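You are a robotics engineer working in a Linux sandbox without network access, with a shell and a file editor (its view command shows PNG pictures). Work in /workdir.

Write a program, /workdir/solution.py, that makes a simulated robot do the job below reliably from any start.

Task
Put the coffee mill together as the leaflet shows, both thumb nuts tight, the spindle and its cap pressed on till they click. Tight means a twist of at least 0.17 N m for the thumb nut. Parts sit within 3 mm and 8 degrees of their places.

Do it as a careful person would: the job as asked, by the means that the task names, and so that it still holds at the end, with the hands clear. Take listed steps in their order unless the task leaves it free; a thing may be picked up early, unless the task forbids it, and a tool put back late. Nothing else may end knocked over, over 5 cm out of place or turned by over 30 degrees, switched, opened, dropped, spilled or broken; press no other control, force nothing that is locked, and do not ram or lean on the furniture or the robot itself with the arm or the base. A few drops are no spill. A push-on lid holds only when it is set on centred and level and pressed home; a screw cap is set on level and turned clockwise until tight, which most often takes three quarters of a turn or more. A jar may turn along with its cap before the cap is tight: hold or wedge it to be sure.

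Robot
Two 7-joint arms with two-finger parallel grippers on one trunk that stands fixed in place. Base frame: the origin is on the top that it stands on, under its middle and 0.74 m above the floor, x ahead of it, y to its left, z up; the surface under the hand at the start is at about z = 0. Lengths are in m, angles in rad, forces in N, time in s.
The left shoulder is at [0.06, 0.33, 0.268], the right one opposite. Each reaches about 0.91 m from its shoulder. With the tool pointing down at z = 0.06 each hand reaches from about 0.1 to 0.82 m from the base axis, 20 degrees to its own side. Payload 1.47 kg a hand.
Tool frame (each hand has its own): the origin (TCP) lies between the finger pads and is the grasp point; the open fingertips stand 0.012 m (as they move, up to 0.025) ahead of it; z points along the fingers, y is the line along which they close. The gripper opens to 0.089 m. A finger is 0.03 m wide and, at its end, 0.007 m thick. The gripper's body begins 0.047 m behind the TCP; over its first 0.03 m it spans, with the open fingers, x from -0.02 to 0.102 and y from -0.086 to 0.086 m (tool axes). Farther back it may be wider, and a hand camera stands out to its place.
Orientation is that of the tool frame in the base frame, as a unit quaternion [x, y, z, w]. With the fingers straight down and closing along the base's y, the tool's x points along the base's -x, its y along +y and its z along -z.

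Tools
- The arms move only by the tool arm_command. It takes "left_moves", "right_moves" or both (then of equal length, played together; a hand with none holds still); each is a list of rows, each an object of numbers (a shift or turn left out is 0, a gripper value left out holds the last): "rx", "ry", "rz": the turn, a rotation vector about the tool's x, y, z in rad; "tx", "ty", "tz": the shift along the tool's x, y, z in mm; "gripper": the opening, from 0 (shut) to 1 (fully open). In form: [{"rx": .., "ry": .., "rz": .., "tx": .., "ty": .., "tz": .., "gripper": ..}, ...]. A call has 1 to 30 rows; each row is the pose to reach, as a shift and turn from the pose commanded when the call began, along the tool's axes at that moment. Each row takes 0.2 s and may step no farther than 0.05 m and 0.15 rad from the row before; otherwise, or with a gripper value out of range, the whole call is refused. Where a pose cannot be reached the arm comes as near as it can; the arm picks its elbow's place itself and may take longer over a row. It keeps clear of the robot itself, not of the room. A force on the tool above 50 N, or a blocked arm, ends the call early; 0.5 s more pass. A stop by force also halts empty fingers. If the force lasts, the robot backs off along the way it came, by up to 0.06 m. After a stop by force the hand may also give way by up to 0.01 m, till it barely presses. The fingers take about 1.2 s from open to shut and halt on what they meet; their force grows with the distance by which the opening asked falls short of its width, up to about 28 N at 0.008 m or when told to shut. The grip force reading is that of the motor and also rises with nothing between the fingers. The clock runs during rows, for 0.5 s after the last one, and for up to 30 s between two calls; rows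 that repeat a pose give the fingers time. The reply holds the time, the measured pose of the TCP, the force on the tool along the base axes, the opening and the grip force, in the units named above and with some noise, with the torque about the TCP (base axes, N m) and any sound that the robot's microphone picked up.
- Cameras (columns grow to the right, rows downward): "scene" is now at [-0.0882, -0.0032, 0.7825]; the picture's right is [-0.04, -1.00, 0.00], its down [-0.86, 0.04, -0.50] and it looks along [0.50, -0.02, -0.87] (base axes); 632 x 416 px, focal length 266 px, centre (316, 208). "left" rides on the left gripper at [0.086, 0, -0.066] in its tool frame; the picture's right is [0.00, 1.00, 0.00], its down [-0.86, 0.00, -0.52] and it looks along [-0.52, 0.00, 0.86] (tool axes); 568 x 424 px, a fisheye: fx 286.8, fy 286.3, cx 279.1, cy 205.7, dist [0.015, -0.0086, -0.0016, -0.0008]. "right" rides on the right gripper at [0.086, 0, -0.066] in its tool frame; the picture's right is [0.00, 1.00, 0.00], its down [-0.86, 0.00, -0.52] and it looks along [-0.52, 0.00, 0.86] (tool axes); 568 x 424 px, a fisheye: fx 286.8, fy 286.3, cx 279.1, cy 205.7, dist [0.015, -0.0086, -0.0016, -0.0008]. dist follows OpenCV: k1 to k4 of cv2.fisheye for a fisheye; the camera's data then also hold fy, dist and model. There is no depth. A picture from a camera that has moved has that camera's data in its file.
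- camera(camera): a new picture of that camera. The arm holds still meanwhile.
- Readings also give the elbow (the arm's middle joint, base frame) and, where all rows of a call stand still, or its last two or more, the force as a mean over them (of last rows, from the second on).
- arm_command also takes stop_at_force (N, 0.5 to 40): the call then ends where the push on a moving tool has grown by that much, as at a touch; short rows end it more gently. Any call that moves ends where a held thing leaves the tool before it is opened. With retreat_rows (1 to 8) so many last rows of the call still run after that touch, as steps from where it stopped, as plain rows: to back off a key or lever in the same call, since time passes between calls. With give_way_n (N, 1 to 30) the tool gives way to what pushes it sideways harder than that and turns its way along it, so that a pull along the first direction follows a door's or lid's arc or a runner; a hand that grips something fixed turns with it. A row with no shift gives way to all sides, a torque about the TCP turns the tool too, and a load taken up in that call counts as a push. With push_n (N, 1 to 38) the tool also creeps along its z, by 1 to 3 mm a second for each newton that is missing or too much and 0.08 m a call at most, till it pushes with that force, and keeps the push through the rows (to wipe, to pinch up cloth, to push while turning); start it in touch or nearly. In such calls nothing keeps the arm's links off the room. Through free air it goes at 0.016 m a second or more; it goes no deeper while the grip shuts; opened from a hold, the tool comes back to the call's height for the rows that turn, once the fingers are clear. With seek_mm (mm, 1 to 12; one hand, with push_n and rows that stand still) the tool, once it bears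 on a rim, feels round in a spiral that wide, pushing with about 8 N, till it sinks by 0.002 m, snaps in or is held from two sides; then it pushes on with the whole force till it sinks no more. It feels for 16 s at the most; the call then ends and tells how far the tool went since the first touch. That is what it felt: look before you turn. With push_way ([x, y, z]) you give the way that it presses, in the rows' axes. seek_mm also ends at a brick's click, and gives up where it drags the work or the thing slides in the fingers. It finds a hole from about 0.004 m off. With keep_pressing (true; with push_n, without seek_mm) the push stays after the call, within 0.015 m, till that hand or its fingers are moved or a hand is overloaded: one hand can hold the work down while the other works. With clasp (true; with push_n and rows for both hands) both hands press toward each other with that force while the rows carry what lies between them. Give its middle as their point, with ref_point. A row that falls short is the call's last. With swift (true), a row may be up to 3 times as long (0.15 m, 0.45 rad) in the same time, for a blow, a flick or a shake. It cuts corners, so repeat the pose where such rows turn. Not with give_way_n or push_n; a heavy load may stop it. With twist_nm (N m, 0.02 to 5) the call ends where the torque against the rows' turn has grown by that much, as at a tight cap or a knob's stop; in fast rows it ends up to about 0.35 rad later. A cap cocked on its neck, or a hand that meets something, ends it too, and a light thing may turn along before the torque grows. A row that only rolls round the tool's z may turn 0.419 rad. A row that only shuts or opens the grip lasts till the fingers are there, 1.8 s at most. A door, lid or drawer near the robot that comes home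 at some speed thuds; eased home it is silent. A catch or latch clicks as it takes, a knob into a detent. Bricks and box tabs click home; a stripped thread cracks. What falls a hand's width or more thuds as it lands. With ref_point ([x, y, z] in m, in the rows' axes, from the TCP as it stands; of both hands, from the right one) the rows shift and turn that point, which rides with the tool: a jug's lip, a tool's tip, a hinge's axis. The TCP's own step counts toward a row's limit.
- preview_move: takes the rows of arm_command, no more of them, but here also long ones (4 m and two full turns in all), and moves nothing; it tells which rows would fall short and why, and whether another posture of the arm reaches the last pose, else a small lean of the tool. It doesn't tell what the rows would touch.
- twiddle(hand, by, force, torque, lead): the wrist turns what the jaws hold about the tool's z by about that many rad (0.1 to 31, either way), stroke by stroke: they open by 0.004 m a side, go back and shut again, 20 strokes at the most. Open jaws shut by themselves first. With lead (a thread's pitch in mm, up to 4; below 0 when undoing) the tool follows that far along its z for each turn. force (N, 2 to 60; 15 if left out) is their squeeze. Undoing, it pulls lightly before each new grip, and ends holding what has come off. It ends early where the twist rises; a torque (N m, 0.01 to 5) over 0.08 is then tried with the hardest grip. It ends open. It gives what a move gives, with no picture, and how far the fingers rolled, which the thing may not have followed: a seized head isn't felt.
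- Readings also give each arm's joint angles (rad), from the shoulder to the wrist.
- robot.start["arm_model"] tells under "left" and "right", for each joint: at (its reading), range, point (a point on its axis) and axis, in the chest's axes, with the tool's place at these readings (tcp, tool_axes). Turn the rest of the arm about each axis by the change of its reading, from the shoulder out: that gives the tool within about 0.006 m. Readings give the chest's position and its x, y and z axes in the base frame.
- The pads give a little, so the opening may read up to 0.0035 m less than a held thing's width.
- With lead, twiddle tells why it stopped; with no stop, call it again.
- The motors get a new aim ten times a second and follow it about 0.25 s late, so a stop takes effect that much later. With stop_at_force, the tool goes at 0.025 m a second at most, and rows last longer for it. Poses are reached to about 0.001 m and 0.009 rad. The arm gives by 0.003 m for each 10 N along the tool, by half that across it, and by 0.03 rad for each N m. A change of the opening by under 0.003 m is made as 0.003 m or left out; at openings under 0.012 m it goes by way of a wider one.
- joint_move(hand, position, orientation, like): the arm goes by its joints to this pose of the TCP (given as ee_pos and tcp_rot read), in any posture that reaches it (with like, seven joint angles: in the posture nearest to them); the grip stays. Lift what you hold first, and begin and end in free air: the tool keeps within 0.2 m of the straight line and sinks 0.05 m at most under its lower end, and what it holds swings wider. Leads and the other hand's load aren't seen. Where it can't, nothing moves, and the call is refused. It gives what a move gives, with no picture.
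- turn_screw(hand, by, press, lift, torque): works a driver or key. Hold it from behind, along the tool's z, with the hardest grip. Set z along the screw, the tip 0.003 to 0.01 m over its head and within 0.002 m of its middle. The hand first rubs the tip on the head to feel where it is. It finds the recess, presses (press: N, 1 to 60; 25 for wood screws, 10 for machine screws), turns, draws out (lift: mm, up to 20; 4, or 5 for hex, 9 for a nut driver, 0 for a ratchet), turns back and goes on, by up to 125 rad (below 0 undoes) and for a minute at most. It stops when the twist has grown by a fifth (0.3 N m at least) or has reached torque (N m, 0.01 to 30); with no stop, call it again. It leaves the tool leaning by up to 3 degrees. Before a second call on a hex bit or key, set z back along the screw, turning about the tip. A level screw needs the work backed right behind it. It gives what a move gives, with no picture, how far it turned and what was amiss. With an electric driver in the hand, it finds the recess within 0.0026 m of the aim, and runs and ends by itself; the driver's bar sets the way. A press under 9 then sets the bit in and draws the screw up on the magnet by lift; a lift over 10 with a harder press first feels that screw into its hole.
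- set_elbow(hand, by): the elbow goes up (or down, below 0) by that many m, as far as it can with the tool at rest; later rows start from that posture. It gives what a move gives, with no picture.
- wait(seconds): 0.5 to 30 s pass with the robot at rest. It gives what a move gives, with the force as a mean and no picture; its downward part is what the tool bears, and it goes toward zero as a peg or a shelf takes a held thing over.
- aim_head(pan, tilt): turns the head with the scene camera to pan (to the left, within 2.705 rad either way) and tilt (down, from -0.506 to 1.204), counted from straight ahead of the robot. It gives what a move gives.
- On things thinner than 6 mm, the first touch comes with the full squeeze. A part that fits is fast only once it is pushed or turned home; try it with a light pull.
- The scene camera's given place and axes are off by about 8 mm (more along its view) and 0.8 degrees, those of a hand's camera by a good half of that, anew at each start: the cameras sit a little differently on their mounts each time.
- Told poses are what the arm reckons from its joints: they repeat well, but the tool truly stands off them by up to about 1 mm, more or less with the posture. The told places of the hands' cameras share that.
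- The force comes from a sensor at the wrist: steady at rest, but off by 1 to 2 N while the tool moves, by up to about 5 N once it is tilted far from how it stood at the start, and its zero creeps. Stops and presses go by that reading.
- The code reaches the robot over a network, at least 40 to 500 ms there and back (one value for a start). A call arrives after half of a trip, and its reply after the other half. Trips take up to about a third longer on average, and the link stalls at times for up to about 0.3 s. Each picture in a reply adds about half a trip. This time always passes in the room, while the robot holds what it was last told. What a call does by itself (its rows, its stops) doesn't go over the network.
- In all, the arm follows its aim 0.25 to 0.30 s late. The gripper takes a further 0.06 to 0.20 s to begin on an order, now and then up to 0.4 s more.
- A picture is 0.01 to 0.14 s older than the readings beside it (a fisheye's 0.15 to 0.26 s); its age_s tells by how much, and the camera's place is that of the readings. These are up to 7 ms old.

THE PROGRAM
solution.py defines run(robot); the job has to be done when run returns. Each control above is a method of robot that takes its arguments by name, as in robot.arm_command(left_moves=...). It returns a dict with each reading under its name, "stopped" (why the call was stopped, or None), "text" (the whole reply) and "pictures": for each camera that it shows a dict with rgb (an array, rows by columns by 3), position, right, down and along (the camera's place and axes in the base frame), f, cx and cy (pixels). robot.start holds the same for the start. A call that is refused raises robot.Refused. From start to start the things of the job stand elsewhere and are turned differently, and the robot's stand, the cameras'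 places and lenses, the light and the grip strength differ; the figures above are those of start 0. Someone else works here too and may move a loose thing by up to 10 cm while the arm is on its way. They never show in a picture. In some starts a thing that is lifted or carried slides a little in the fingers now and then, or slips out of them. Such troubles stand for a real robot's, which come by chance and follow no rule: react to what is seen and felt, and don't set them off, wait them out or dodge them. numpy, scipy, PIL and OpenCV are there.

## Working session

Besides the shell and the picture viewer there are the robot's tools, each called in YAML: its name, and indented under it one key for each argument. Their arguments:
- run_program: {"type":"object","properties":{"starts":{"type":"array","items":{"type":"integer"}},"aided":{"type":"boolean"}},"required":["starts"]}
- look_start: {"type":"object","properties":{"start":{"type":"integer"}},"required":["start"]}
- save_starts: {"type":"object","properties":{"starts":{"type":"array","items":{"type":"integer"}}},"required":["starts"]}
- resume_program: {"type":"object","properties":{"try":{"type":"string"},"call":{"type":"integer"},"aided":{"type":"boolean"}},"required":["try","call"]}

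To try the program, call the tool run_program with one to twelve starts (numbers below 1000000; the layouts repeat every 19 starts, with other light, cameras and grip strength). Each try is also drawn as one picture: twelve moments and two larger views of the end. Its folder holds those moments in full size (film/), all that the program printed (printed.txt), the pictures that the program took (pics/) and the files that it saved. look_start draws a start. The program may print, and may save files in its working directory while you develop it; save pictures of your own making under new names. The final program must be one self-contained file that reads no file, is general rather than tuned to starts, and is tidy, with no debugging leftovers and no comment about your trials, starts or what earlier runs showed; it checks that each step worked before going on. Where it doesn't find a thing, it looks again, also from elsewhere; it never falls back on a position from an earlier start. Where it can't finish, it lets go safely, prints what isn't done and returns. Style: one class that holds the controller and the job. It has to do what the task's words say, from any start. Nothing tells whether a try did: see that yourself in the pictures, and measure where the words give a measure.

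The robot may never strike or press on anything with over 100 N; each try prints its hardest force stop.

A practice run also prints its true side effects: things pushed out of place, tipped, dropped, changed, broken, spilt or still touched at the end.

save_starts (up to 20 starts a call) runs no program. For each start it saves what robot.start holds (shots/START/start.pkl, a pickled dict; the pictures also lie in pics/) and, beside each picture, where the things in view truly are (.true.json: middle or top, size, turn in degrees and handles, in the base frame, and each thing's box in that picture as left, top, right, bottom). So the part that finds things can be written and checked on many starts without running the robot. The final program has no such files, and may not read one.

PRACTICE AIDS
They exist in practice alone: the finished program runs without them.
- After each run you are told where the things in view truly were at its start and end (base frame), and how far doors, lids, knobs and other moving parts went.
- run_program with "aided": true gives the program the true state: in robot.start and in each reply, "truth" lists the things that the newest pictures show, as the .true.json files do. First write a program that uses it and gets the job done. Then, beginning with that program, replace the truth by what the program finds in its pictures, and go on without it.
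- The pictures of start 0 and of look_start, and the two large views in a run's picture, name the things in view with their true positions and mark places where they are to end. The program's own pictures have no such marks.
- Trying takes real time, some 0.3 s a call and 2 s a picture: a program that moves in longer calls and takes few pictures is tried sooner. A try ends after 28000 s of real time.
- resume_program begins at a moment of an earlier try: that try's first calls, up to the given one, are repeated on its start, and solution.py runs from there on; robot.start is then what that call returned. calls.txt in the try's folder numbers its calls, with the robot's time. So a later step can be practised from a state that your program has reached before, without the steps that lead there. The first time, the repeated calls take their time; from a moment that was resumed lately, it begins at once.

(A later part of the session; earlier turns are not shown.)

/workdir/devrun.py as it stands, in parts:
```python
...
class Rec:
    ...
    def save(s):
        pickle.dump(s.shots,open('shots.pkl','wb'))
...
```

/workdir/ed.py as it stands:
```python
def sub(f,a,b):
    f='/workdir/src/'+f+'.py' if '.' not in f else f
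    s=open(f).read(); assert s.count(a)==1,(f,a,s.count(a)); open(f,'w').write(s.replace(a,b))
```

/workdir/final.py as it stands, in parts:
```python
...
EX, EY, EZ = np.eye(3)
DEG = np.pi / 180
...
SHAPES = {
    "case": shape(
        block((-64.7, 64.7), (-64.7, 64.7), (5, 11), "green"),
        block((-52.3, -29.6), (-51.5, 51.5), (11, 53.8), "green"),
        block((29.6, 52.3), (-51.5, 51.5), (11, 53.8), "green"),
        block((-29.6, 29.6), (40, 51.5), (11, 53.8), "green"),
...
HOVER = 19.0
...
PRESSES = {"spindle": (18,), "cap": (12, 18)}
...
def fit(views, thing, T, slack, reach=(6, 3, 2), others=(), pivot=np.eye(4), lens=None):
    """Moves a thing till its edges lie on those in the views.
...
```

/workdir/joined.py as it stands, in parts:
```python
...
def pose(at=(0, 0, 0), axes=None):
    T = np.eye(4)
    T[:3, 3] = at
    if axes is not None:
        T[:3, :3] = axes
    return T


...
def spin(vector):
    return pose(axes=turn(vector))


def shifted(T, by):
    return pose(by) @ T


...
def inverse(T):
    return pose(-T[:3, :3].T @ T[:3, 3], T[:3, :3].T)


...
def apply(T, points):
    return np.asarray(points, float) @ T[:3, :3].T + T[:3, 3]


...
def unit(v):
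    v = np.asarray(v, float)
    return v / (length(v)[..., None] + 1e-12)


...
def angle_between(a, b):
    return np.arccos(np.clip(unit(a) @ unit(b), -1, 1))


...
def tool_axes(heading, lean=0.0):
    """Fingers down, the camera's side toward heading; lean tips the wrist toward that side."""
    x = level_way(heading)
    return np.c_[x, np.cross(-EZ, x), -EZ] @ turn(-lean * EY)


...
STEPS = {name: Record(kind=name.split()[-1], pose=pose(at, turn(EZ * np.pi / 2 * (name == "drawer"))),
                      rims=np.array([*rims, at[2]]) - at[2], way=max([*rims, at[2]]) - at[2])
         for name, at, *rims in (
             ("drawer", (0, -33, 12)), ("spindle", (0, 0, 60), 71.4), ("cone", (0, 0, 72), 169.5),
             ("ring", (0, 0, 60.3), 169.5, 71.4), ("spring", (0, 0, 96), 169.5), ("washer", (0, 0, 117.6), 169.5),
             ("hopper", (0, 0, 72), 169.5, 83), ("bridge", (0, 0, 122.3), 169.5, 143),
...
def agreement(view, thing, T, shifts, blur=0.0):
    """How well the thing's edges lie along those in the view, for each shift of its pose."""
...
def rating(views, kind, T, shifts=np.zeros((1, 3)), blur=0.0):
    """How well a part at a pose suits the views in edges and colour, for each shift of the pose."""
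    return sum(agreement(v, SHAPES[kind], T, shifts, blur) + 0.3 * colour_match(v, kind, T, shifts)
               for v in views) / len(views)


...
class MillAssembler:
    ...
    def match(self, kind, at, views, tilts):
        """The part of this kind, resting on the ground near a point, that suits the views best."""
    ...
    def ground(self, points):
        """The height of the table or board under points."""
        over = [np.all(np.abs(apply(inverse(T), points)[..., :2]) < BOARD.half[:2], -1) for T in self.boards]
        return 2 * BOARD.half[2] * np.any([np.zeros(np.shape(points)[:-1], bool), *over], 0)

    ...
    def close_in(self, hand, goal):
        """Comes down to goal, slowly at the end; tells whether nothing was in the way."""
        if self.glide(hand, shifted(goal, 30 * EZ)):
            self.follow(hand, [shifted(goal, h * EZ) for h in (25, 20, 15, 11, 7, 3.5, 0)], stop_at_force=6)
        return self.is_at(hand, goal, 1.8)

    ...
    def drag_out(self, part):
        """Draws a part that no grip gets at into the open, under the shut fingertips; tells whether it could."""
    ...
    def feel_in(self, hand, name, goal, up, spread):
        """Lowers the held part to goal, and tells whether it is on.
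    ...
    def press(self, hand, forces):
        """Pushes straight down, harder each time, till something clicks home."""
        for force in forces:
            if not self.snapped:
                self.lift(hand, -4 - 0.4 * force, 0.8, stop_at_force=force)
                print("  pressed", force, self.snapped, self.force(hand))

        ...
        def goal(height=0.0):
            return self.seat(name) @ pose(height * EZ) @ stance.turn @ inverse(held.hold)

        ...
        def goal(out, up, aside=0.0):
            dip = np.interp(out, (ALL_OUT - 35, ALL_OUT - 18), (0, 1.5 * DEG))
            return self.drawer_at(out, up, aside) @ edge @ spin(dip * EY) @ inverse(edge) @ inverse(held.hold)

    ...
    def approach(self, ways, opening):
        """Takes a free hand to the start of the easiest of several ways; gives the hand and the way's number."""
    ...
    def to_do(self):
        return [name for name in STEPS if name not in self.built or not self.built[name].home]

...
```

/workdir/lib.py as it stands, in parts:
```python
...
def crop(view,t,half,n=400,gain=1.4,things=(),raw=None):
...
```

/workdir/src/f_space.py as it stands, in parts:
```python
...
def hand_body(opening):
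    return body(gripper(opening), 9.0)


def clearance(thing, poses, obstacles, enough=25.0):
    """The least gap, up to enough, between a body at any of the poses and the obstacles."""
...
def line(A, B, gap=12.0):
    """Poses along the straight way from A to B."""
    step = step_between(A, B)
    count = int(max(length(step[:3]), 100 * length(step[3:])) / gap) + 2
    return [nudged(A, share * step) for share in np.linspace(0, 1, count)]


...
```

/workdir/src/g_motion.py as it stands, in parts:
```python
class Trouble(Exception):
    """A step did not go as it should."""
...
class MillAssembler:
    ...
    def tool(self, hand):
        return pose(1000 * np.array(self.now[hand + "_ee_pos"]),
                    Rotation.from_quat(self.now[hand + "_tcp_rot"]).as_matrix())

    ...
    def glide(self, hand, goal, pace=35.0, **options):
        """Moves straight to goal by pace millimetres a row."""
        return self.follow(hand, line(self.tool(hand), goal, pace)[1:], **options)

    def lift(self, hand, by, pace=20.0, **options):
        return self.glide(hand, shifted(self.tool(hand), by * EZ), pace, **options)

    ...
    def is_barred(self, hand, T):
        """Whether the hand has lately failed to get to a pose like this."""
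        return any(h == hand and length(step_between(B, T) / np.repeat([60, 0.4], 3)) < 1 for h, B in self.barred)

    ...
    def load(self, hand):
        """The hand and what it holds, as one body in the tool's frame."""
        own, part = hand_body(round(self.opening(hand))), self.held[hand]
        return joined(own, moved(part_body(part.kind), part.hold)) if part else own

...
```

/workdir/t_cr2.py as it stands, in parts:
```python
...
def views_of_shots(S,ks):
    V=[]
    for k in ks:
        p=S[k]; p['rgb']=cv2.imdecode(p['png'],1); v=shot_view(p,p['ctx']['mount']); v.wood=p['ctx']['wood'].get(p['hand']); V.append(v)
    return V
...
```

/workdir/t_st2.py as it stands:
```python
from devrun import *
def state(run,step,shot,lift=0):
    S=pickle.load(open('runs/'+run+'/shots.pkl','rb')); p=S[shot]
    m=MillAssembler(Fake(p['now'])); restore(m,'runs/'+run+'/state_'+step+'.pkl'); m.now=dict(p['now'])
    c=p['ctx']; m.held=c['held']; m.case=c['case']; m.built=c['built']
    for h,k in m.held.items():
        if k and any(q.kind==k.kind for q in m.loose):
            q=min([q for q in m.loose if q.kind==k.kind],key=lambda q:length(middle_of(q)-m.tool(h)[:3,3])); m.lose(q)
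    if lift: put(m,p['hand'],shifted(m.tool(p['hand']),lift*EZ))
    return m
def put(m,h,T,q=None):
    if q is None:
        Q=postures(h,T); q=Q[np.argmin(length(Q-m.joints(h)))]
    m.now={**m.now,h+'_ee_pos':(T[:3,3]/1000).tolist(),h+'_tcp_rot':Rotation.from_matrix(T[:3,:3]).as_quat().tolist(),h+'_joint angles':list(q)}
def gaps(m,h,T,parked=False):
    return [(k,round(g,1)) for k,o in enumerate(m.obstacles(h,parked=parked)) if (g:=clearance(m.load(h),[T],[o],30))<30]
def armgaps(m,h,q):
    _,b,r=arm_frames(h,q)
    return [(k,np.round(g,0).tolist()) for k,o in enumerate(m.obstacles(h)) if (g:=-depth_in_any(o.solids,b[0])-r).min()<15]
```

```bash
cd /workdir && cat > t_seat.py <<'E'
import glob,re,sys,collections,numpy as np
D=collections.defaultdict(list);C=collections.defaultdict(list);P=collections.defaultdict(list)
for f in sorted(sum((glob.glob(f'runs/{a}_*/log.txt') for a in sys.argv[1:]),[])):
    step=None;n=0
    for l in open(f):
        m=re.match(r'--- checkpoint (.*) after',l)
        if m: step=m.group(1)
        if l.startswith('  poke'): n+=1
        if l.startswith('  seated'): D[step].append(float(l.split(']')[1].split()[0])); P[step].append(n); n=0
        if l.startswith('  case '): C[step].append(float(l.split(']')[1]))
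for k in D: print(f'{k:11}','seated',sorted(D[k])[:6],'med',np.median(D[k]),'| case',sorted(C[k])[:3],'| pokes',sorted(P[k])[::-1][:8],np.median(P[k]))
E
python t_seat.py 024 025 026; echo; python t_seat.py 026; awk '/checkpoint spindle/{f=1} /checkpoint cone/{f=0} f' runs/026_start33/log.txt | grep -v -E '^[0-9]+ (t=|camera)' | cut -c1-140
```

```text
spindle     seated [0.34, 0.35, 0.35, 0.35, 0.35, 0.41] med 0.545 | case [0.37, 0.41, 0.41] | pokes [54, 8, 5, 5, 5, 5, 4, 4] 1.0
cone        seated [0.32, 0.32, 0.34, 0.36, 0.38, 0.39] med 0.43 | case [0.4, 0.41, 0.41] | pokes [5, 4, 4, 4, 3, 3, 3, 2] 1.0
ring        seated [0.57, 0.58, 0.6, 0.62, 0.62, 0.62] med 0.675 | case [0.36, 0.37, 0.41] | pokes [7, 6, 4, 3, 3, 3, 2, 2] 1.0
spring      seated [0.37, 0.38, 0.4, 0.4, 0.41, 0.41] med 0.455 | case [0.33, 0.39, 0.39] | pokes [8, 7, 6, 5, 5, 5, 4, 4] 2.5
washer      seated [0.43, 0.48, 0.52, 0.55, 0.55, 0.55] med 0.605 | case [0.36, 0.37, 0.37] | pokes [7, 6, 5, 3, 3, 3, 2, 2] 1.5
hopper      seated [0.44, 0.46, 0.47, 0.48, 0.49, 0.5] med 0.545 | case [0.35, 0.39, 0.41] | pokes [17, 6, 3, 2, 1, 1, 1, 1] 1.0
bridge      seated [0.47, 0.49, 0.51, 0.53, 0.53, 0.54] med 0.605 | case [0.29, 0.33, 0.34] | pokes [6, 3, 2, 2, 2, 2, 1, 1] 1.0
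first nut   seated [0.43, 0.47, 0.48, 0.5, 0.52, 0.52] med 0.59 | case [0.31, 0.31, 0.34] | pokes [6, 4, 4, 4, 3, 3, 3, 3] 1.0
second nut  seated [0.46, 0.5, 0.5, 0.51, 0.51, 0.54] med 0.59 | case [0.29, 0.32, 0.34] | pokes [8, 4, 3, 3, 3, 3, 2, 1] 1.0
collar      seated [0.33, 0.38, 0.39, 0.4, 0.42, 0.43] med 0.47 | case [0.34, 0.34, 0.35] | pokes [48, 18, 11, 7, 7, 7, 4, 4] 2.0
crank       seated [0.14, 0.18, 0.22, 0.22, 0.22, 0.23] med 0.355 | case [0.3, 0.31, 0.33] | pokes [12, 8, 6, 5, 4, 4, 4, 4] 1.0
cap         seated [0.37, 0.43, 0.5, 0.5, 0.52, 0.53] med 0.575 | case [0.29, 0.37, 0.39] | pokes [16, 9, 8, 7, 6, 5, 4, 4] 2.5
grip        seated [0.13, 0.39, 0.43, 0.46, 0.5, 0.5] med 0.55 | case [0.36, 0.38, 0.4] | pokes [22, 15, 8, 4, 4, 3, 3, 3] 2.0

spindle     seated [0.35, 0.35, 0.35, 0.41, 0.49, 0.52] med 0.535 | case [0.37, 0.43, 0.43] | pokes [54, 5, 4, 3, 1, 1, 1, 1] 1.0
cone        seated [0.32, 0.39, 0.41, 0.41, 0.42, 0.43] med 0.435 | case [0.4, 0.42, 0.43] | pokes [5, 4, 4, 3, 2, 1, 1, 1] 1.0
ring        seated [0.57, 0.58, 0.62, 0.62, 0.64, 0.67] med 0.6799999999999999 | case [0.37, 0.41, 0.41] | pokes [6, 4, 3, 3, 2, 2, 1, 1] 1.5
spring      seated [0.4, 0.41, 0.41, 0.42, 0.44, 0.45] med 0.45 | case [0.33, 0.39, 0.4] | pokes [5, 5, 4, 4, 3, 3, 1, 1] 2.0
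washer      seated [0.43, 0.48, 0.52, 0.58, 0.6, 0.6] med 0.605 | case [0.37, 0.37, 0.4] | pokes [7, 5, 3, 2, 2, 2, 1, 1] 1.5
hopper      seated [0.46, 0.47, 0.49, 0.51, 0.53, 0.53] med 0.54 | case [0.35, 0.39, 0.43] | pokes [17, 1, 1, 1, 1, 1, 1, 1] 1.0
bridge      seated [0.49, 0.51, 0.53, 0.54, 0.56, 0.57] med 0.595 | case [0.29, 0.35, 0.35] | pokes [3, 1, 1, 1, 1, 1, 1, 1] 1.0
first nut   seated [0.43, 0.48, 0.5, 0.52, 0.52, 0.54] med 0.545 | case [0.31, 0.31, 0.34] | pokes [4, 3, 3, 2, 1, 1, 1, 1] 1.0
second nut  seated [0.5, 0.5, 0.51, 0.56, 0.57, 0.57] med 0.58 | case [0.34, 0.34, 0.35] | pokes [4, 3, 3, 1, 1, 1, 1, 1] 1.0
collar      seated [0.33, 0.39, 0.42, 0.43, 0.44, 0.45] med 0.46499999999999997 | case [0.34, 0.39, 0.4] | pokes [11, 7, 7, 4, 3, 3, 2, 2] 2.5
crank       seated [0.14, 0.18, 0.22, 0.22, 0.22, 0.23] med 0.25 | case [0.33, 0.34, 0.35] | pokes [6, 4, 4, 4, 3, 2, 2, 2] 0.0
cap         seated [0.37, 0.43, 0.5, 0.54, 0.57, 0.58] med 0.58 | case [0.37, 0.39, 0.4] | pokes [6, 4, 4, 3, 3, 2, 1, 1] 2.0
grip        seated [0.43, 0.46, 0.5, 0.5, 0.52, 0.55] med 0.55 | case [0.36, 0.4, 0.41] | pokes [15, 4, 4, 3, 3, 2, 2, 2] 2.0
--- checkpoint spindle after call 218 t 540.7
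  plan spindle | spindle spindle left 0 81.5 0.4
  located spindle [-0.2   1.35 -0.  ] 0.77 0.65
  grasp off [ 0.53  0.49 -0.13] opening 8.0 8
    TRUE hold spindle [-0.89  0.08 -0.26] tilt 0 0.2 
    TRUE hold spindle [11.43  0.6  21.03] tilt 18 0.1 SLID
  case [0.36 0.55 0.56] 0.44
  in hand [ 0.04  0.1  -0.03  0.04  0.  ] [-3.82  0.12  1.57  2.17 -0.  ] 0.04 0.11
  poke [0. 0.] [0.16 0.24] 30.6 [-0.01  0.14 -0.4 ] False
  poke [-0.8  0. ] [-0.75 -0.01] 30.2 [-0.24  0.63 -0.2 ] False
  poke [ 0.  -0.6] [0.5  0.47] 30.4 [-0.31  0.55 -0.2 ] False
  poke [ 0.2 -0.6] [ 0.85 -0.93] 30.1 [-0.31  0.55 -0.1 ] False
  poke [-0.4 -0.8] [-0.46 -0.28] 30.0 [-0.01  0.28 -0.4 ] False
  poke [-0.4 -1.2] [-0.65 -0.78] 30.1 [-0.09  0.35 -0.2 ] False
  poke [1.2 0. ] [1.64 0.38] 30.1 [-0.45  0.55 -0.2 ] False
  poke [ 0.8 -0.4] [0.55 0.83] 29.9 [ 0.05  0.5  -0.1 ] False
  poke [-0.8  0.8] [-0.88  1.33] 29.9 [-0.15  0.28  0.  ] False
  poke [-1.6  0. ] [-1.1 -0.1] 29.4 [-0.02  0.42 -0.8 ] False
  poke [-3.   0.2] [-3.16  0.02] 16.1 [-0.09  0.35 -0.3 ] False
  poke [-2.2  0.2] [-2.8  -0.03] 16.0 [-0.44  0.26 -0.3 ] False
  poke [-4.   0.4] [-4.37  0.04] 15.9 [-0.44  0.26 -0.2 ] False
  poke [-3.6  0.8] [-3.94 -0.08] 16.0 [ 0.21  0.08 -0.3 ] False
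  poke [-3.2  1. ] [-3.67  0.35] 15.6 [-0.38  0.62 -0.4 ] False
  poke [-2.8  1. ] [-2.45  1.54] 15.7 [-0.02  0.42  0.1 ] False
Trouble at 628 s, with the spindle: the spindle would not go on.
    TRUE hold spindle [14.04  0.51 18.99] tilt 24 0.2 SLID
  case [-0.08  0.14 -0.39] 0.43
  in hand [ 0.72 -0.09 -0.14 -0.01 -0.  ] [ 23.62  -0.38  -0.57 -17.24   0.  ] -0.07 -0.14
  poke [0. 0.] [0.11 0.68] 13.9 [-0.49  0.59 -0.1 ] False
  poke [-1.  0.] [-1.24  0.02] 13.4 [0.14 0.27 0.1 ] False
  poke [-0.4 -0.8] [-0.66 -0.83] 13.1 [-0.17  0.76 -0.1 ] False
  poke [-1.8 -1. ] [-1.65 -0.78] 13.1 [ 0.09  0.4  -0.2 ] False
  poke [-0.8 -1.8] [-0.62 -1.19] 13.4 [-0.26  0.58 -0.2 ] False
  poke [-2.6 -0.2] [-2.81 -0.41] 13.1 [-0.26  0.58 -0.1 ] False
  poke [-2.2 -1.8] [-2.28 -1.58] 13.1 [-0.31  0.27  0.  ] False
  poke [ 3.  -0.4] [ 2.02 -0.41] 12.7 [-0.35  0.63  0.1 ] False
  poke [3.4 0.8] [2.39 0.98] 12.8 [-0.71  0.36  0.  ] False
  poke [ 3.6 -0.8] [3.37 0.25] 11.8 [-0.27  0.36  0.3 ] False
  poke [ 3.6 -0.6] [3.15 0.03] 11.7 [-0.36  0.18  0.2 ] False
  poke [ 3.8 -0.4] [4.04 0.03] 11.6 [-0.49  0.36 -0.1 ] False
  poke [ 3.6 -0.8] [ 3.27 -0.59] 11.5 [-0.26  0.81 -0.2 ] False
  poke [ 3.8 -0.8] [ 3.59 -0.42] 11.6 [0.05 0.31 0.3 ] False
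  poke [ 3.6 -1.2] [ 3.18 -1.  ] 11.5 [-0.58  0.18  0.2 ] False
  poke [ 3.8 -1. ] [ 3.95 -0.15] 10.8 [-0.35  0.63 -0.7 ] False
Trouble at 697 s, with the spindle: the spindle would not go on.
    TRUE hold spindle [11.43 -0.23 21.57] tilt 23 0.4 SLID
  case [ 0.04  0.07 -0.18] 0.46
  in hand [-0.15 -0.09  0.03  0.05 -0.  ] [-0.36 -0.07  1.9  -0.36  0.  ] 0.02 -0.02
  poke [0. 0.] [-0.19 -0.28] 16.0 [-0.24 -1.02  0.  ] False
  poke [1.2 0. ] [ 0.72 -0.33] 15.7 [ 0.02 -0.4   0.  ] False
  poke [0.8 1. ] [0.65 0.97] 15.7 [-0.16 -0.81  0.2 ] False
  poke [2.2 0.2] [2.2  0.06] 14.6 [-0.86 -0.75  0.1 ] False
  poke [3.2 0.2] [ 2.42 -0.33] 14.1 [ 0.03 -0.6   0.2 ] False
  poke [ 3.2 -0.6] [ 3.19 -1.49] 14.0 [-0.38 -0.42  0.4 ] False
  poke [ 3.4 -0.8] [ 3.58 -1.37] 13.8 [-0.08 -0.4   0.2 ] False
  poke [ 3.6 -0.6] [ 2.73 -0.51] 13.5 [-0.55 -0.83 -0.2 ] False
  poke [ 3.4 -0.6] [ 2.45 -0.83] 13.4 [-0.26 -0.72  0.  ] False
  poke [ 2.8 -1.2] [ 2.75 -0.81] 13.6 [-0.45 -0.83 -0.1 ] False
  poke [ 3.6 -0.6] [ 3.56 -1.07] 13.4 [-0.07 -0.6  -0.3 ] False
  poke [ 3.6 -0.4] [ 3.49 -1.47] 13.4 [-0.47 -0.53 -0.4 ] False
  poke [ 2.8 -1.6] [ 1.78 -1.47] 13.3 [ 0.22 -0.39  0.2 ] False
  poke [ 2.8 -1.8] [ 3.08 -1.4 ] 13.6 [-0.27 -0.62 -0.1 ] False
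  poke [ 2.6 -1.8] [ 2.7  -1.72] 13.0 [-0.28 -0.42 -0.5 ] False
  poke [ 2.8 -2. ] [ 2.52 -2.03] 13.1 [ 0.03 -0.5   0.3 ] False
Trouble at 768 s, with the spindle: the spindle would not go on.
  inspected [('spindle', -0.45, 2), ('spindle', 0.15, 0), ('spindle', 0.09, 0), ('spindle', 0.76, 90)]
    TRUE spindle [0.543, 0.407, 0.004] tilt 90 | believed [[543.8, 407.2, 3.8]]
  plan spindle | spindle spindle left 78 73.5 4.4
  located spindle [-0.   -0.81 -0.3 ] 0.78 0.76
  grasp off [ 0.77  0.07 -0.19] opening 8.0 8
    TRUE hold spindle [ 1.02 -0.56  0.01] tilt 90 90.0 
    TRUE hold spindle [ 1.14 -0.75 -0.03] tilt 2 0.2 
  case [ 1.16 -1.71  0.07] 0.37
  in hand [-0.06 -0.37 -0.37 -0.06  0.  ] [-8.1  -0.34 -1.24  4.98 -0.  ] -0.02 0.04
  poke [0. 0.] [-0.63  0.05] 12.7 [-0.11  0.09  1.3 ] False
  poke [0.8 0. ] [ 0.63 -0.98] 12.9 [0.19 0.11 1.6 ] False
  poke [0.4 0.6] [0.02 0.99] 12.7 [0.09 0.21 1.5 ] False
  poke [1.2 0.4] [ 1.29 -0.24] 12.9 [-0.31  0.18  1.1 ] False
  poke [ 0.  -0.2] [-0.01 -0.21] 12.8 [0.19 0.11 1.1 ] False
  poke [-1.6 -0.2] [-1.59 -0.7 ] 2.3 [0.19 0.21 1.6 ] False
  pressed 18 True [-0.3  5.7  9.1]
  seated [-0.06  0.11 -0.13 -0.15 -0.  ] 0.52 107
```

```bash
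cd /workdir && awk '/checkpoint spindle/{f=1} /checkpoint cone/{f=0} f' runs/026_start33/log.txt | head -22 | cut -c1-220; grep -h 'SLID' runs/02[2-6]_*/log.txt | awk '{print $3}' | sort | uniq -c; for f in runs/02[2-6]_*/log.txt; do grep -A2 'SLID' $f | grep -E 'SLID|in hand' | sed "s|^|${f:5:11} |" | cut -c1-130; done
```

```text
--- checkpoint spindle after call 218 t 540.7
  plan spindle | spindle spindle left 0 81.5 0.4
219 t=543.2 arm_command left {'rows': 1, 'last': {'gripper': 0.25}} p [324.6, 80.6, 105.9] F [0.3, 0.2, -0.5] M [-0.03, 0.05, 0.02] o 22.1 g 0.0 
220 t=544.8 arm_command left {'rows': 3, 'last': {'tx': 0.15, 'ty': 0.29, 'tz': -74.1}} p [324.3, 80.6, 180.7] F [0.5, -0.3, -0.2] M [0.05, 0.07, 0.01] o 22.1 g 0.0 
221 t=547.2 joint_move left {} p [405.7, 133.6, 180.5] F [0.3, -0.3, -0.6] M [0.05, 0.04, 0.02] o 22.1 g 0.1 
222 t=548.4 arm_command left {'rows': 1, 'last': {'tx': -0.32, 'ty': -0.39, 'tz': 28.63}} p [404.9, 134.0, 151.2] F [0.6, -0.1, -0.8] M [0.03, 0.1, 0.03] o 22.1 g 0.0 
224 camera left shot 45
  located spindle [-0.2   1.35 -0.  ] 0.77 0.65
225 t=551.9 arm_command left {'rows': 1, 'last': {'tx': 1.68, 'ty': 1.09, 'tz': 24.63}} p [405.9, 134.2, 126.6] F [0.2, 0.1, -0.6] M [0.0, 0.03, 0.02] o 22.1 g 0.0 
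226 t=554.3 arm_command left {'stop_at_force': 6, 'rows': 7, 'last': {'tx': 0.35, 'ty': 0.53, 'tz': 29.73}} p [407.4, 133.4, 97.0] F [0.3, -0.2, -0.6] M [0.05, 0.05, 0.02] o 22.1 g 0.0 
227 t=556.1 arm_command left {'rows': 1, 'last': {'gripper': 0.0}} p [407.2, 133.6, 97.0] F [-0.4, 0.6, -0.4] M [0.15, 0.06, 0.02] o 8.0 g 23.7 
  grasp off [ 0.53  0.49 -0.13] opening 8.0 8
229 camera left shot 46
    TRUE hold spindle [-0.89  0.08 -0.26] tilt 0 0.2 
230 t=560.3 arm_command left {'rows': 4, 'last': {'tx': 0.13, 'ty': -0.08, 'tz': -55.0}} p [407.2, 133.9, 152.9] F [0.5, -0.5, -1.2] M [0.08, 0.08, 0.02] o 8.0 g 23.7 
231 t=561.7 arm_command left {'rows': 1, 'last': {'tx': 0.04, 'ty': 0.06, 'tz': -27.1}} p [407.2, 133.4, 178.7] F [0.4, -0.3, -1.1] M [0.06, 0.06, 0.01] o 8.0 g 24.2 
232 t=563.8 joint_move left {} p [294.6, -11.8, 180.2] F [0.7, -0.2, 0.2] M [0.07, 0.07, 0.02] o 8.0 g 24.1 
234 camera left shot 47
    TRUE hold spindle [11.43  0.6  21.03] tilt 18 0.1 SLID
  case [0.36 0.55 0.56] 0.44
  in hand [ 0.04  0.1  -0.03  0.04  0.  ] [-3.82  0.12  1.57  2.17 -0.  ] 0.04 0.11
235 t=567.7 arm_command left {'stop_at_force': 5, 'rows': 3, 'last': {'tx': -0.68, 'ty': -0.33, 'tz': 12.89, 'rz': -0.01}} p [293.9, -12.1, 179.6] F [0.4, -0.1, -0.7] M [0.01, 0.06, 0.02] o 8.0 g 24.5 stopped in row 3 (l
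      2 cone
      7 crank
      3 drawer
      2 grip
      2 hopper
      1 nut
      4 spindle
      1 spring
022_start1/     TRUE hold grip [ 1.63  0.43 -2.07] tilt 3 2.6 SLID
022_start1/   in hand [-0.06  0.   -0.   -0.18  0.  ] [-0.33 -0.01 -0.06 -0.54  0.  ] 0.0 -0.02
022_start18     TRUE hold cone [-0.05 -0.72  3.04] tilt 1 0.2 SLID
022_start18   in hand [ 0.09 -0.87 -0.16  0.    0.  ] [-0.2  -0.72 -3.09  0.15  0.  ] 0.43 -0.39
022_start18     TRUE hold grip [1.62 0.54 3.02] tilt 5 5.3 SLID
022_start18   in hand [-0.36 -0.65 -0.02 -0.04  0.  ] [-0.96 -0.58 -4.44 -0.34  0.  ] 0.44 -0.19
022_start2/     TRUE hold drawer [-3.95  0.46  8.66] tilt 8 1.4 SLID
022_start2/   in hand [ 1.22  0.21  0.29  0.08 -0.  ] [-0.06 -0.11 -9.05  4.75  0.  ] 0.18 -0.1
022_start2/     TRUE hold crank [ 0.48 -1.08 -5.71] tilt 7 0.3 SLID
022_start2/     TRUE hold crank [ 0.29 -0.68 -6.08] tilt 7 0.2 SLID
022_start2/   in hand [ 0.31  0.62  0.04 -0.1  -0.69] [ 1.67  0.41  0.87 -7.32  0.57] 0.12 0.14
023_start3/     TRUE hold spindle [-2.89  1.15  1.44] tilt 179 0.0 SLID
023_start3/   in hand [-0.28 -0.45 -0.28 -0.68 -0.  ] [ 0.8  -0.44 -2.25  0.42  0.  ] -0.02 -0.01
025_start21     TRUE hold drawer [ 6.5  -0.44 10.84] tilt 9 1.6 SLID
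025_start21   in hand [ 0.05 -0.17 -0.05  0.66 -0.  ] [ -3.94  -0.28 -12.35  11.19   0.  ] 0.41 -0.48
025_start21     TRUE hold crank [ 0.01 -0.81 -5.5 ] tilt 7 0.2 SLID
025_start21     TRUE hold crank [-0.9  -0.33 -5.04] tilt 7 0.1 SLID
025_start21   in hand [ 0.3   0.66  0.31  0.04 -0.08] [ 0.43  0.62  0.92  1.04 -0.03] 0.03 0.01
025_start31     TRUE hold drawer [-0.39  0.22  5.12] tilt 4 1.4 SLID
025_start31   in hand [-0.34 -0.05 -0.41 -0.26 -0.  ] [-1.47  0.26 -4.39  3.88 -0.  ] 0.17 -0.14
025_start38     TRUE hold hopper [5.13 0.09 6.23] tilt 1 0.2 SLID
025_start38   in hand [ 0.12 -0.18 -0.09 -0.04  0.  ] [-0.75 -0.2  -7.93  1.21 -0.  ] 0.71 -0.59
025_start38     TRUE hold nut [-3.87  0.59 -0.19] tilt 0 0.2 SLID
025_start38   in hand [-0.09 -0.57 -0.04  0.02 -0.  ] [-2.17 -0.34  1.29 -1.92 -0.  ] 0.79 -0.58
025_start38     TRUE hold crank [ 1.06 -0.17  4.84] tilt 8 0.3 SLID
025_start38   in hand [ 0.12  0.4  -0.42  0.09  0.04] [-0.62  0.16 -0.89  5.01  0.05] 0.01 -0.07
026_start21     TRUE hold hopper [0.79 0.17 5.53] tilt 0 0.2 SLID
026_start21   in hand [-0.32  0.21 -0.04 -0.16 -0.  ] [-1.25  0.13 -6.27  0.79 -0.  ] 0.4 -0.32
026_start21     TRUE hold crank [ 1.28 -0.18 -5.7 ] tilt 7 0.3 SLID
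026_start21     TRUE hold crank [ 1.54 -0.08 -5.66] tilt 7 0.1 SLID
026_start21   in hand [ 0.72  0.06  0.09 -0.07 -0.79] [-0.39  0.3   2.29 -5.95  0.2 ] 0.03 0.06
026_start27     TRUE hold cone [1.5  0.79 4.76] tilt 1 0.5 SLID
026_start27   in hand [-0.02  0.41  0.02 -0.04  0.  ] [-0.68  0.27 -6.26 -0.96 -0.  ] 0.62 -0.39
026_start27     TRUE hold spring [-2.78  0.9   0.43] tilt 0 0.1 SLID
026_start27   in hand [ 0.5  -0.22 -0.24 -0.01  0.  ] [ 1.17 -0.37 -0.81 -8.58 -0.  ] 0.1 0.07
026_start33     TRUE hold spindle [11.43  0.6  21.03] tilt 18 0.1 SLID
026_start33   in hand [ 0.04  0.1  -0.03  0.04  0.  ] [-3.82  0.12  1.57  2.17 -0.  ] 0.04 0.11
026_start33     TRUE hold spindle [14.04  0.51 18.99] tilt 24 0.2 SLID
026_start33   in hand [ 0.72 -0.09 -0.14 -0.01 -0.  ] [ 23.62  -0.38  -0.57 -17.24   0.  ] -0.07 -0.14
026_start33     TRUE hold spindle [11.43 -0.23 21.57] tilt 23 0.4 SLID
026_start33   in hand [-0.15 -0.09  0.03  0.05 -0.  ] [-0.36 -0.07  1.9  -0.36  0.  ] 0.02 -0.02
```

```bash
cd /workdir && python - <<'E'
from t_cr2 import *
S=pickle.load(open('runs/026_start33/shots.pkl','rb'))
ims=[]
for k in (46,47,48,49):
    v=views_of_shots(S,[k])[0]; p=S[k]; h=p['ctx']['held']['left']
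    T=v.tool@h.hold
    ims.append(crop(v,apply(T,[0,0,45]),75,420,things=[(SHAPES['spindle'],T)]))
    print(k,rating([v],'spindle',T),agreement(v,SHAPES['spindle'],T,np.zeros((1,3))))
save('v/sp.png',ims,4)
E
```

```text
46 [0.36] [0.26]
47 [0.68] [0.49]
48 [0.68] [0.48]
49 [0.74] [0.55]
```

View /workdir/v/sp.png

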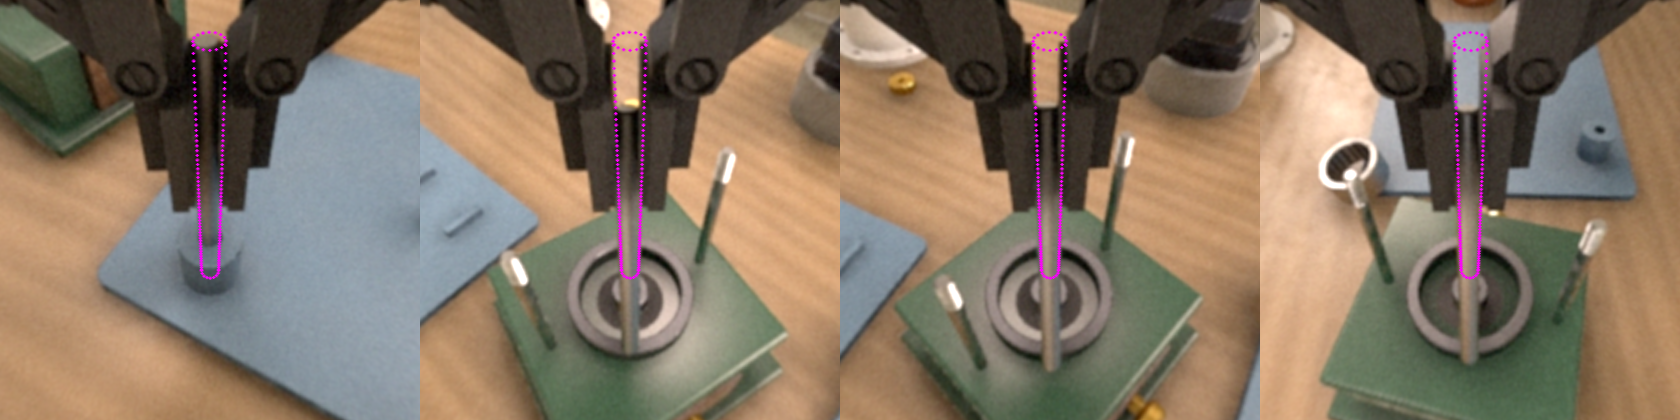

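```bash
cd /workdir && for f in runs/02[2-6]_*/log.txt; do echo -n "${f:5:11} "; awk '/checkpoint spindle/{f=1} /checkpoint cone/{f=0} f' $f | grep -E '^  (poke|pressed|on top)' | awk '/poke/{l=$0} /pressed|on top/{gsub(/.*\] \[[^]]*\] /,"",l); printf "[%s] %s ", substr(l,1,5), $0}' | cut -c1-150; echo -n " || "; awk '/checkpoint cap/{f=1} /checkpoint grip/{f=0} f' $f | grep -E '^  (pressed|on top)' | awk '{printf "%s %s %s; ", $1,$2,$3}'; echo; done | tr -d '\n' | sed 's/ \(02[2-6]_\)/\n\1/g' | cut -c1-200
```

```text
022_start1/ [1.6 []   pressed 18 True [-2.1  1.7  1.6]  || pressed 12 True;
022_start10 [1.1 []   pressed 18 True [-0.3 -0.1 -0.1]  || pressed 12 False; pressed 18 True;
022_start11 [0.9 []   pressed 18 True [ 0.1  2.5 -0.5]  || pressed 12 True;
022_start12 [1.1 []   pressed 18 True [-1.4  1.3  1.4]  ||
022_start15 [1.0 []   pressed 18 True [-0.1 -0.4 -3.4]  || pressed 12 True;
022_start17 [1.0 []   pressed 18 True [-2.1  3.3 12.4]  || pressed 12 True;
022_start18 [1.4 []   pressed 18 True [-2.1  0.9  0.8] [1.4 []   pressed 22 True [-1.3  1.4 -0.3] [1.4 []   on top 1.8 0.5443119080666463 [1.4 []   pressed 22 Fal || pressed 12 False; pressed 18 True;
022_start2/ [1.3 []   pressed 18 True [-2.2  0.9 -0.8]  || pressed 12 True;
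023_start3/ [4.1 []   pressed 18 True [ 0.7 -2.6  1.4]  ||
023_start5/  ||
023_start6/  ||
023_start7/  ||
024_start19 [1.2 []   pressed 18 True [-0.2 -0.3 -1.6]  || pressed 12 True;
024_start22 [1.2 []   pressed 18 True [-0.4  0.3 -1.2]  || pressed 12 False; pressed 18 True;
024_start24  ||
024_start25 [1.3 []   pressed 18 True [-0.9  2.7  0.1]  || pressed 12 False; pressed 18 True;
024_start26  ||
024_start27  ||
024_start31  ||
024_start32 [1.1 []   pressed 18 True [-0.5 -0.8  1. ]  || pressed 12 True;
024_start33  ||
024_start35  ||
024_start38  ||
024_start39  ||
025_start21 [1.3 []   pressed 18 True [-2.3  1.6  1. ]  || pressed 12 True;
025_start23 [1.3 []   pressed 18 True [-1.6  4.7 13.3]  || pressed 12 True;
025_start24 [1.2 []   pressed 18 True [-1.8  1.8 -0.4]  ||
025_start26 [1.3 []   pressed 18 True [ 1.2 -0.6 -2.4]  || pressed 12 True;
025_start27  ||
025_start28 [1.3 []   pressed 18 True [-3.1  1.7  1.9]  || pressed 12 False; pressed 18 True;
025_start29 [0.9 []   pressed 18 True [0.3 0.4 0.8]  || pressed 12 True;
025_start31 [1.4 []   pressed 18 True [-0.1  0.   0.7] [1.4 []   pressed 22 True [-0.7  0.1  0.4] [1.4 []   on top -0.2541831600327953 [1.4 []   pressed 22 False  || pressed 12 True; pressed 22 False;
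025_start33  ||
025_start35 [1.6 []   pressed 18 True [-1.9  4.7 16.3]  || pressed 12 False; pressed 18 True;
025_start38 [2.0 []   pressed 18 True [-0.6  0.7  0.8]  || pressed 12 True;
025_start39 [1.4 []   pressed 18 True [-2.7  3.7 15.7]  || pressed 12 True;
026_start20 [1.3 []   pressed 18 True [ 0.3 -0.2 -1.8]  || pressed 12 True;
026_start21 [1.3 []   pressed 18 True [-0.3  0.4  1. ]  ||
026_start24 [1.2 []   pressed 18 True [ 0.2  0.5 -1.8]  || pressed 12 True;
026_start27 [1.5 []   pressed 18 True [-0.9  3.3 15.8]  || pressed 12 True;
026_start29 [1.0 []   pressed 18 True [0.6 1.9 0. ]  || pressed 12 True;
026_start30 [1.5 []   pressed 18 True [-0.8  3.   1.8]  || pressed 12 True;
026_start31 [1.5 []   pressed 18 True [-1.8  1.  -1.8]  || pressed 12 True;
026_start33 [2.3 []   pressed 18 True [-0.3  5.7  9.1]  || pressed 12 True;
026_start34 [1.4 []   pressed 18 True [-2.4  1.5  0.5]  || pressed 12 False; pressed 18 True;
026_start35 [1.5 []   pressed 18 True [-0.3  1.8 -1.2]  || pressed 12 True;
026_start36 [1.5 []   pressed 18 True [-0.6  0.7  1.1]  || pressed 12 False; pressed 18 True;
026_start37 [1.2 []   pressed 18 True [-1.3  1.7 -1.3]  || pressed 12 True; 
```

```bash
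cd /workdir && cat > t_land.py <<'E'
from lib import *
import glob,sys,collections
for f in sorted(sum((glob.glob(f'runs/{a}_*/log.txt') for a in sys.argv[1:]),[])):
    step=None;L=[]
    for l in open(f):
        m=re.match(r'--- checkpoint (.*) after',l)
        if m: step=m.group(1)
        m=re.match(r'  poke \[(.*?)\] \[(.*?)\] (\S+)',l)
        if m: L.append((float(m.group(3)),m.group(2)))
        if (l.startswith('  seated') or l.startswith('Trouble')) and L:
            top=STEPS[step].rims[0]; h=[a-top for a,_ in L]
            if max(h)>2.5 or len(L)>7 or L[-1][0]>4: print(f[5:16],step,len(L),'ok' if 'seated' in l else 'FAIL',np.round(h,1).tolist(),'end',L[-1])
            L=[]
E
python t_land.py 024 025 026
```

```text
024_start19 cap 16 ok [-1.7, -0.8, -0.2, -1.6, -0.7, -1.3, -0.5, 0.3, 0.3, 0.0, -0.7, 1.4, 1.4, 0.4, 0.5, -7.1] end (2.1, '0.11 1.43')
024_start22 cone 4 ok [-29.2, -39.1, -61.7, -82.7] end (14.8, '0.19 0.07')
024_start32 spindle 8 ok [-1.6, -1.9, -1.3, -1.6, -0.8, -1.3, -7.0, -10.3] end (1.1, '-0.07  0.61')
025_start23 cap 8 ok [-0.6, 0.3, 0.3, -0.5, 1.1, -0.1, 1.0, -7.6] end (1.6, ' 1.37 -0.3 ')
025_start28 spring 6 ok [-1.2, -0.8, -22.6, -41.0, -52.9, -64.8] end (8.7, '-0.71 -0.37')
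025_start29 crank 8 ok [-1.4, -2.0, -1.7, -1.6, -1.7, -1.0, -0.5, -23.0] end (-0.8, ' 0.09 -0.34')
025_start31 spring 8 ok [0.0, -0.7, 0.4, 0.2, -7.3, -22.0, -32.6, -48.1] end (25.4, '-0.94 -0.2 ')
025_start31 collar 16 FAIL [-0.6, -0.8, 0.3, -1.0, 0.7, 0.1, -1.2, -1.6, -1.3, 0.4, -1.0, -1.7, -0.1, -0.7, -0.6, -1.7] end (38.4, ' 1.51 -0.86')
025_start31 grip 16 FAIL [-2.2, -4.3, -4.4, -4.4, -4.5, -4.3, -4.1, -4.3, -4.2, -4.4, -4.4, -4.1, -4.1, -4.4, -3.9, -4.2] end (15.3, '-1.44  0.16')
025_start31 grip 6 ok [-4.7, -4.7, -4.7, -4.6, -4.7, -5.1] end (14.4, '-0.56 -1.  ')
025_start35 second nut 8 ok [-1.4, -1.5, -1.6, -0.8, -2.4, -1.9, -1.8, -8.4] end (-0.6, '0.51 0.77')
025_start35 collar 16 FAIL [-0.4, -0.7, 0.1, 0.0, -1.1, -0.1, -0.8, -0.4, -0.8, -1.6, 0.3, -0.2, 0.2, 0.2, -0.6, -0.3] end (39.8, ' 1.31 -0.53')
025_start35 collar 16 FAIL [-0.7, 0.1, 0.0, 0.2, -1.3, -0.7, -1.3, -0.7, -1.0, -2.0, 0.1, -0.8, -1.0, 0.2, -0.2, -1.3] end (38.8, '-1.06 -1.8 ')
025_start35 collar 16 ok [-0.4, 0.0, -0.8, -1.4, -1.0, -1.7, -0.3, 0.0, -1.0, -2.1, -0.2, -0.3, -0.2, -0.2, -1.0, -40.6] end (-0.5, ' 0.91 -1.69')
025_start35 crank 12 ok [-0.4, -0.3, -0.4, 0.3, 0.9, 1.0, 0.6, 0.2, 0.6, 1.0, 0.4, -21.5] end (0.7, '-0.1  -1.13')
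025_start35 cap 9 ok [0.1, -0.6, 0.5, -1.3, -1.1, -0.8, -0.1, -0.9, -8.0] end (1.2, '-0.47 -0.58')
025_start39 grip 8 ok [-1.2, -2.6, -1.3, -3.0, -1.0, -0.9, -2.0, -21.0] end (-1.5, ' 0.71 -1.3 ')
026_start20 grip 15 ok [-1.5, -1.2, -1.5, -1.4, -1.5, -1.7, -1.7, -1.5, -1.6, -1.6, -1.8, -1.7, -1.3, -3.1, -21.5] end (-2.0, '2.72 1.81')
026_start21 hopper 16 FAIL [-92.2, -92.2, -92.1, -92.3, -92.3, -92.2, -92.2, -92.3, -92.3, -92.3, -92.3, -92.2, -92.4, -92.3, -92.1, -92.4] end (5.1, '-0.5   0.53')
026_start21 collar 11 ok [-0.7, -1.3, -1.6, -1.7, -1.8, -1.9, -2.1, -1.3, -2.1, -0.9, -40.3] end (-0.2, '1.51 0.84')
026_start21 crank 4 ok [-7.8, -12.5, -12.8, -13.9] end (8.3, '0.68 0.66')
026_start30 cone 5 ok [-1.2, -5.0, -32.0, -47.5, -73.3] end (24.2, ' 0.61 -0.64')
026_start33 spindle 16 FAIL [19.2, 18.8, 19.0, 18.7, 18.6, 18.7, 18.7, 18.5, 18.5, 18.0, 4.7, 4.6, 4.5, 4.6, 4.2, 4.3] end (15.7, '-2.45  1.54')
026_start33 spindle 16 FAIL [2.5, 2.0, 1.7, 1.7, 2.0, 1.7, 1.7, 1.3, 1.4, 0.4, 0.3, 0.2, 0.1, 0.2, 0.1, -0.6] end (10.8, ' 3.95 -0.15')
026_start33 spindle 16 FAIL [4.6, 4.3, 4.3, 3.2, 2.7, 2.6, 2.4, 2.1, 2.0, 2.2, 2.0, 2.0, 1.9, 2.2, 1.6, 1.7] end (13.1, ' 2.52 -2.03')
026_start33 spring 4 ok [-8.7, -25.6, -39.0, -49.2] end (24.3, '-0.93 -0.06')
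026_start36 spring 4 ok [-15.4, -35.3, -46.2, -65.4] end (8.1, ' 0.36 -0.54')
```

```bash
cd /workdir && rm -rf src_bak4 && cp -r src src_bak4 && cat ed.py && python - <<'E'
from ed import sub
# parts that are the same either way up
sub('c_parts','''CONE_FOOT = 29.5, 0, 5.5
''','''CONE_FOOT = 29.5, 0, 5.5
SAME_BOTH_ENDS = ("spindle", "ring", "spring", "washer", "collar", "bridge")
''')
sub('c_parts','''def hanging_crank(''','''def top_of(part):
    hull = apply(part.pose, SHAPES[part.kind].hull)
    return hull[hull[:, 2] > hull[:, 2].max() - 1].mean(0)


def end_over_end(kind):
    middle = pose(SHAPES[kind].middle)
    return middle @ spin(EY * np.pi) @ inverse(middle)


def hanging_crank(''')
sub('c_parts','''    return {"drawer": (10, -10), "crank": (180, 90, -90), "bridge": (90,), "spindle": (90,), "spring": (30, 90),
            "washer": (20,), "hopper": (12, 90, 180), "ring": (18, 90)}.get(kind, (24, 48, 90, 180))''',
'''    return {"drawer": (10, -10, 90, -90), "crank": (180, 90, -90), "bridge": (90,), "spindle": (90,),
            "spring": (30, 90), "washer": (20,), "hopper": (12, 90, 180), "ring": (18, 90),
            "collar": (24, 48, 90)}.get(kind, (24, 48, 90, 180))''')
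sub('f_zgrips','''    """The turns that leave a part as it is: about its own z and, for the plain rod, end over end."""
    step, middle = 15 if SHAPES[kind].round else 180 if kind == "bridge" else 360, pose(SHAPES[kind].middle)
    flips = [middle @ spin(EY * a) @ inverse(middle) for a in ((0, np.pi) if kind == "spindle" else (0,))]
''','''    """The turns that leave a part as it is: about its own z and, for some, end over end."""
    step = 15 if SHAPES[kind].round else 180 if kind == "bridge" else 360
    flips = [np.eye(4), end_over_end(kind)] if kind in SAME_BOTH_ENDS else [np.eye(4)]
''')
sub('f_zgrips','''def likely_hole(''','''def fingertips_at(point):
    """Poses in which the shut fingers have their lowest edge at a point."""
    for heading, lean in itertools.product(range(0, 360, 30), (0, 20, -20, 35)):
        axes = tool_axes(heading * DEG, lean * DEG)
        points = hand_body(0).points @ axes.T
        yield pose(point - points[points[:, 2] < points[:, 2].min() + 0.5].mean(0), axes)


def likely_hole(''')
sub('i_parts','''            T = fit(views, thing, T, [4, 4, 3, 0.25, 0.25, about], (4, 3, 2)).pose
            hull, tilt = apply(T, thing.hull), angle_between(T[:3, 2], EZ)
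            under = self.ground(hull)
            level = tilt < (0.05 if np.ptp(under) else 0.3) and abs(hull[:, 2].min() - under.max()) < 4.5
''','''            T = fit(views, thing, T, [4, 4, 3, 0.25, 0.25, about], (4, 3, 2)).pose
            T = T @ end_over_end(kind) if kind in SAME_BOTH_ENDS and T[2, 2] < 0 else T
            hull, tilt = apply(T, thing.hull), angle_between(T[:3, 2], EZ)
            under = self.ground(hull)
            play = 0.05 if np.ptp(under) else 0.085 if kind == "crank" else 0.3
            level = tilt < play and abs(hull[:, 2].min() - under.max()) < 4.5
''')
sub('i_parts','''steady = np.ptp(under) > 0 or tilt > 2.9 or abs(tilt - np.pi / 2) < 0.35''','''steady = np.ptp(under) > 0 or kind == "crank" or tilt > 2.9 or abs(tilt - np.pi / 2) < 0.35''')
sub('l_work','''        things, hull = self.things([part]), apply(part.pose, SHAPES[part.kind].hull)
        top = hull[hull[:, 2] > hull[:, 2].max() - 1].mean(0)
        touches = []
        for heading, lean in itertools.product(range(0, 360, 30), (0, 20, -20, 35)):
            axes = tool_axes(heading * DEG, lean * DEG)
            points = hand_body(0).points @ axes.T
            touches.append(pose(top - points[points[:, 2] < points[:, 2].min() + 0.5].mean(0), axes))
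        touches = [T for T in touches if clearance(hand_body(0), line(T, shifted(T, 45 * EZ)), things, 2) >= 2]
''','''        things = self.things([part])
        touches = [T for T in fingertips_at(top_of(part))
                   if clearance(hand_body(0), line(T, shifted(T, 45 * EZ)), things, 2) >= 2]
''')
sub('l_work','''    # ------------------------------------------------------------ fitting parts to the case
''','''    def tip_over(self, part):
        """Pushes a flat-sided part that lies on its side so that it falls upright; tells whether it could."""
        thing, way = SHAPES[part.kind], -unit(part.pose[:3, 2] * [1, 1, 0])
        if thing.round or abs(part.pose[2, 2]) > 0.7:
            return False
        height, things = np.ptp(thing.hull[:, 1]), self.things([part])
        back, forth = -(0.35 * height + 24) * way, (0.35 * height + 4) * way
        ways = [[shifted(T, by) for by in (back + 45 * EZ, back, forth)]
                for T in fingertips_at(top_of(part) - 4.5 * EZ)]
        ways = [poses for poses in ways if clearance(hand_body(0), line(*poses[1:]), things, 2) >= 2]
        with suppress(NoWay):
            hand, k = self.approach(ways, 0)
            part.sure = False
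            if self.close_in(hand, ways[k][1]):
                self.glide(hand, ways[k][2], 5, stop_at_force=8)
                part.pose = shifted(part.pose, 0.8 * height * way)
            print("  tipped", self.tool(hand)[:3, 3] - ways[k][2][:3, 3])
            self.lift(hand, 45)
            return True
        return False

    # ------------------------------------------------------------ fitting parts to the case
''')
sub('l_work','''        if part.score < 0.6 or not self.drag_out(part):''','''        if part.score < 0.5 or not (self.tip_over(part) or self.drag_out(part)):''')
sub('l_work','''            if self.to_do() != undone or self.is_barred(hand, goal):
                break
            if pushes > 2 and left < rims[-2] - 7:
                return True
''','''            if left > rims[0] + 4 or self.to_do() != undone or self.is_barred(hand, goal):
                break
            if pushes > 2 and left < rims[-2] - 7:
                return SHAPES[STEPS[name].kind].round
''')
sub('l_work','''        Where the part rubs it is pushed a little harder; where it lands on a rim it is tried again
        where the hole most likely is. The grip goes gently, since the crank levers on the cap.
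''','''        Where the part rubs it is pushed a little harder, and a round one may slide the rest of the
        way by itself. Where it lands on a rim it is tried again where the hole most likely is. The
        grip goes gently, since the crank levers on the cap.
''')
sub('l_work','''        if not self.feel_in(hand, name, goal(), up, held.tries * (1 if held.exact else 1.5)):
            left = (self.tool(hand) - goal())[:3, 3] @ up
            self.glide(hand, shifted(self.tool(hand), (way + HOVER - left) * up), 10)
            raise Trouble("the " + held.kind + " would not go on")
        if name in PRESSES:
            self.press(hand, PRESSES[name])
        clicked = self.snapped
''','''        on = self.feel_in(hand, name, goal(), up, held.tries * (1 if held.exact else 1.5))
        if on and name in PRESSES:
            self.press(hand, PRESSES[name])
            on = self.snapped or name in self.set_aside
        if not on:
            left = (self.tool(hand) - goal())[:3, 3] @ up
            self.glide(hand, shifted(self.tool(hand), max(way + HOVER - left, 10) * up), 10)
            raise Trouble("the " + held.kind + " would not go on")
        clicked = self.snapped
''')
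E
python build.py; grep -n "odd_tilts\|part.score < 0" src/*
```

```text
def sub(f,a,b):
    f='/workdir/src/'+f+'.py' if '.' not in f else f
    s=open(f).read(); assert s.count(a)==1,(f,a,s.count(a)); open(f,'w').write(s.replace(a,b))
2268 lines; prints: 2
src/c_parts.py:116:def odd_tilts(kind):
src/i_parts.py:197:                found += [self.match(kind, at, views, tilts) for tilts in ((0,), odd_tilts(kind))]
src/j_search.py:77:            found += [self.match(kind, at, views, tilts) for tilts in ((0,), odd_tilts(kind))]
src/l_work.py:456:        if part.score < 0.5 or not (self.tip_over(part) or self.drag_out(part)):
```

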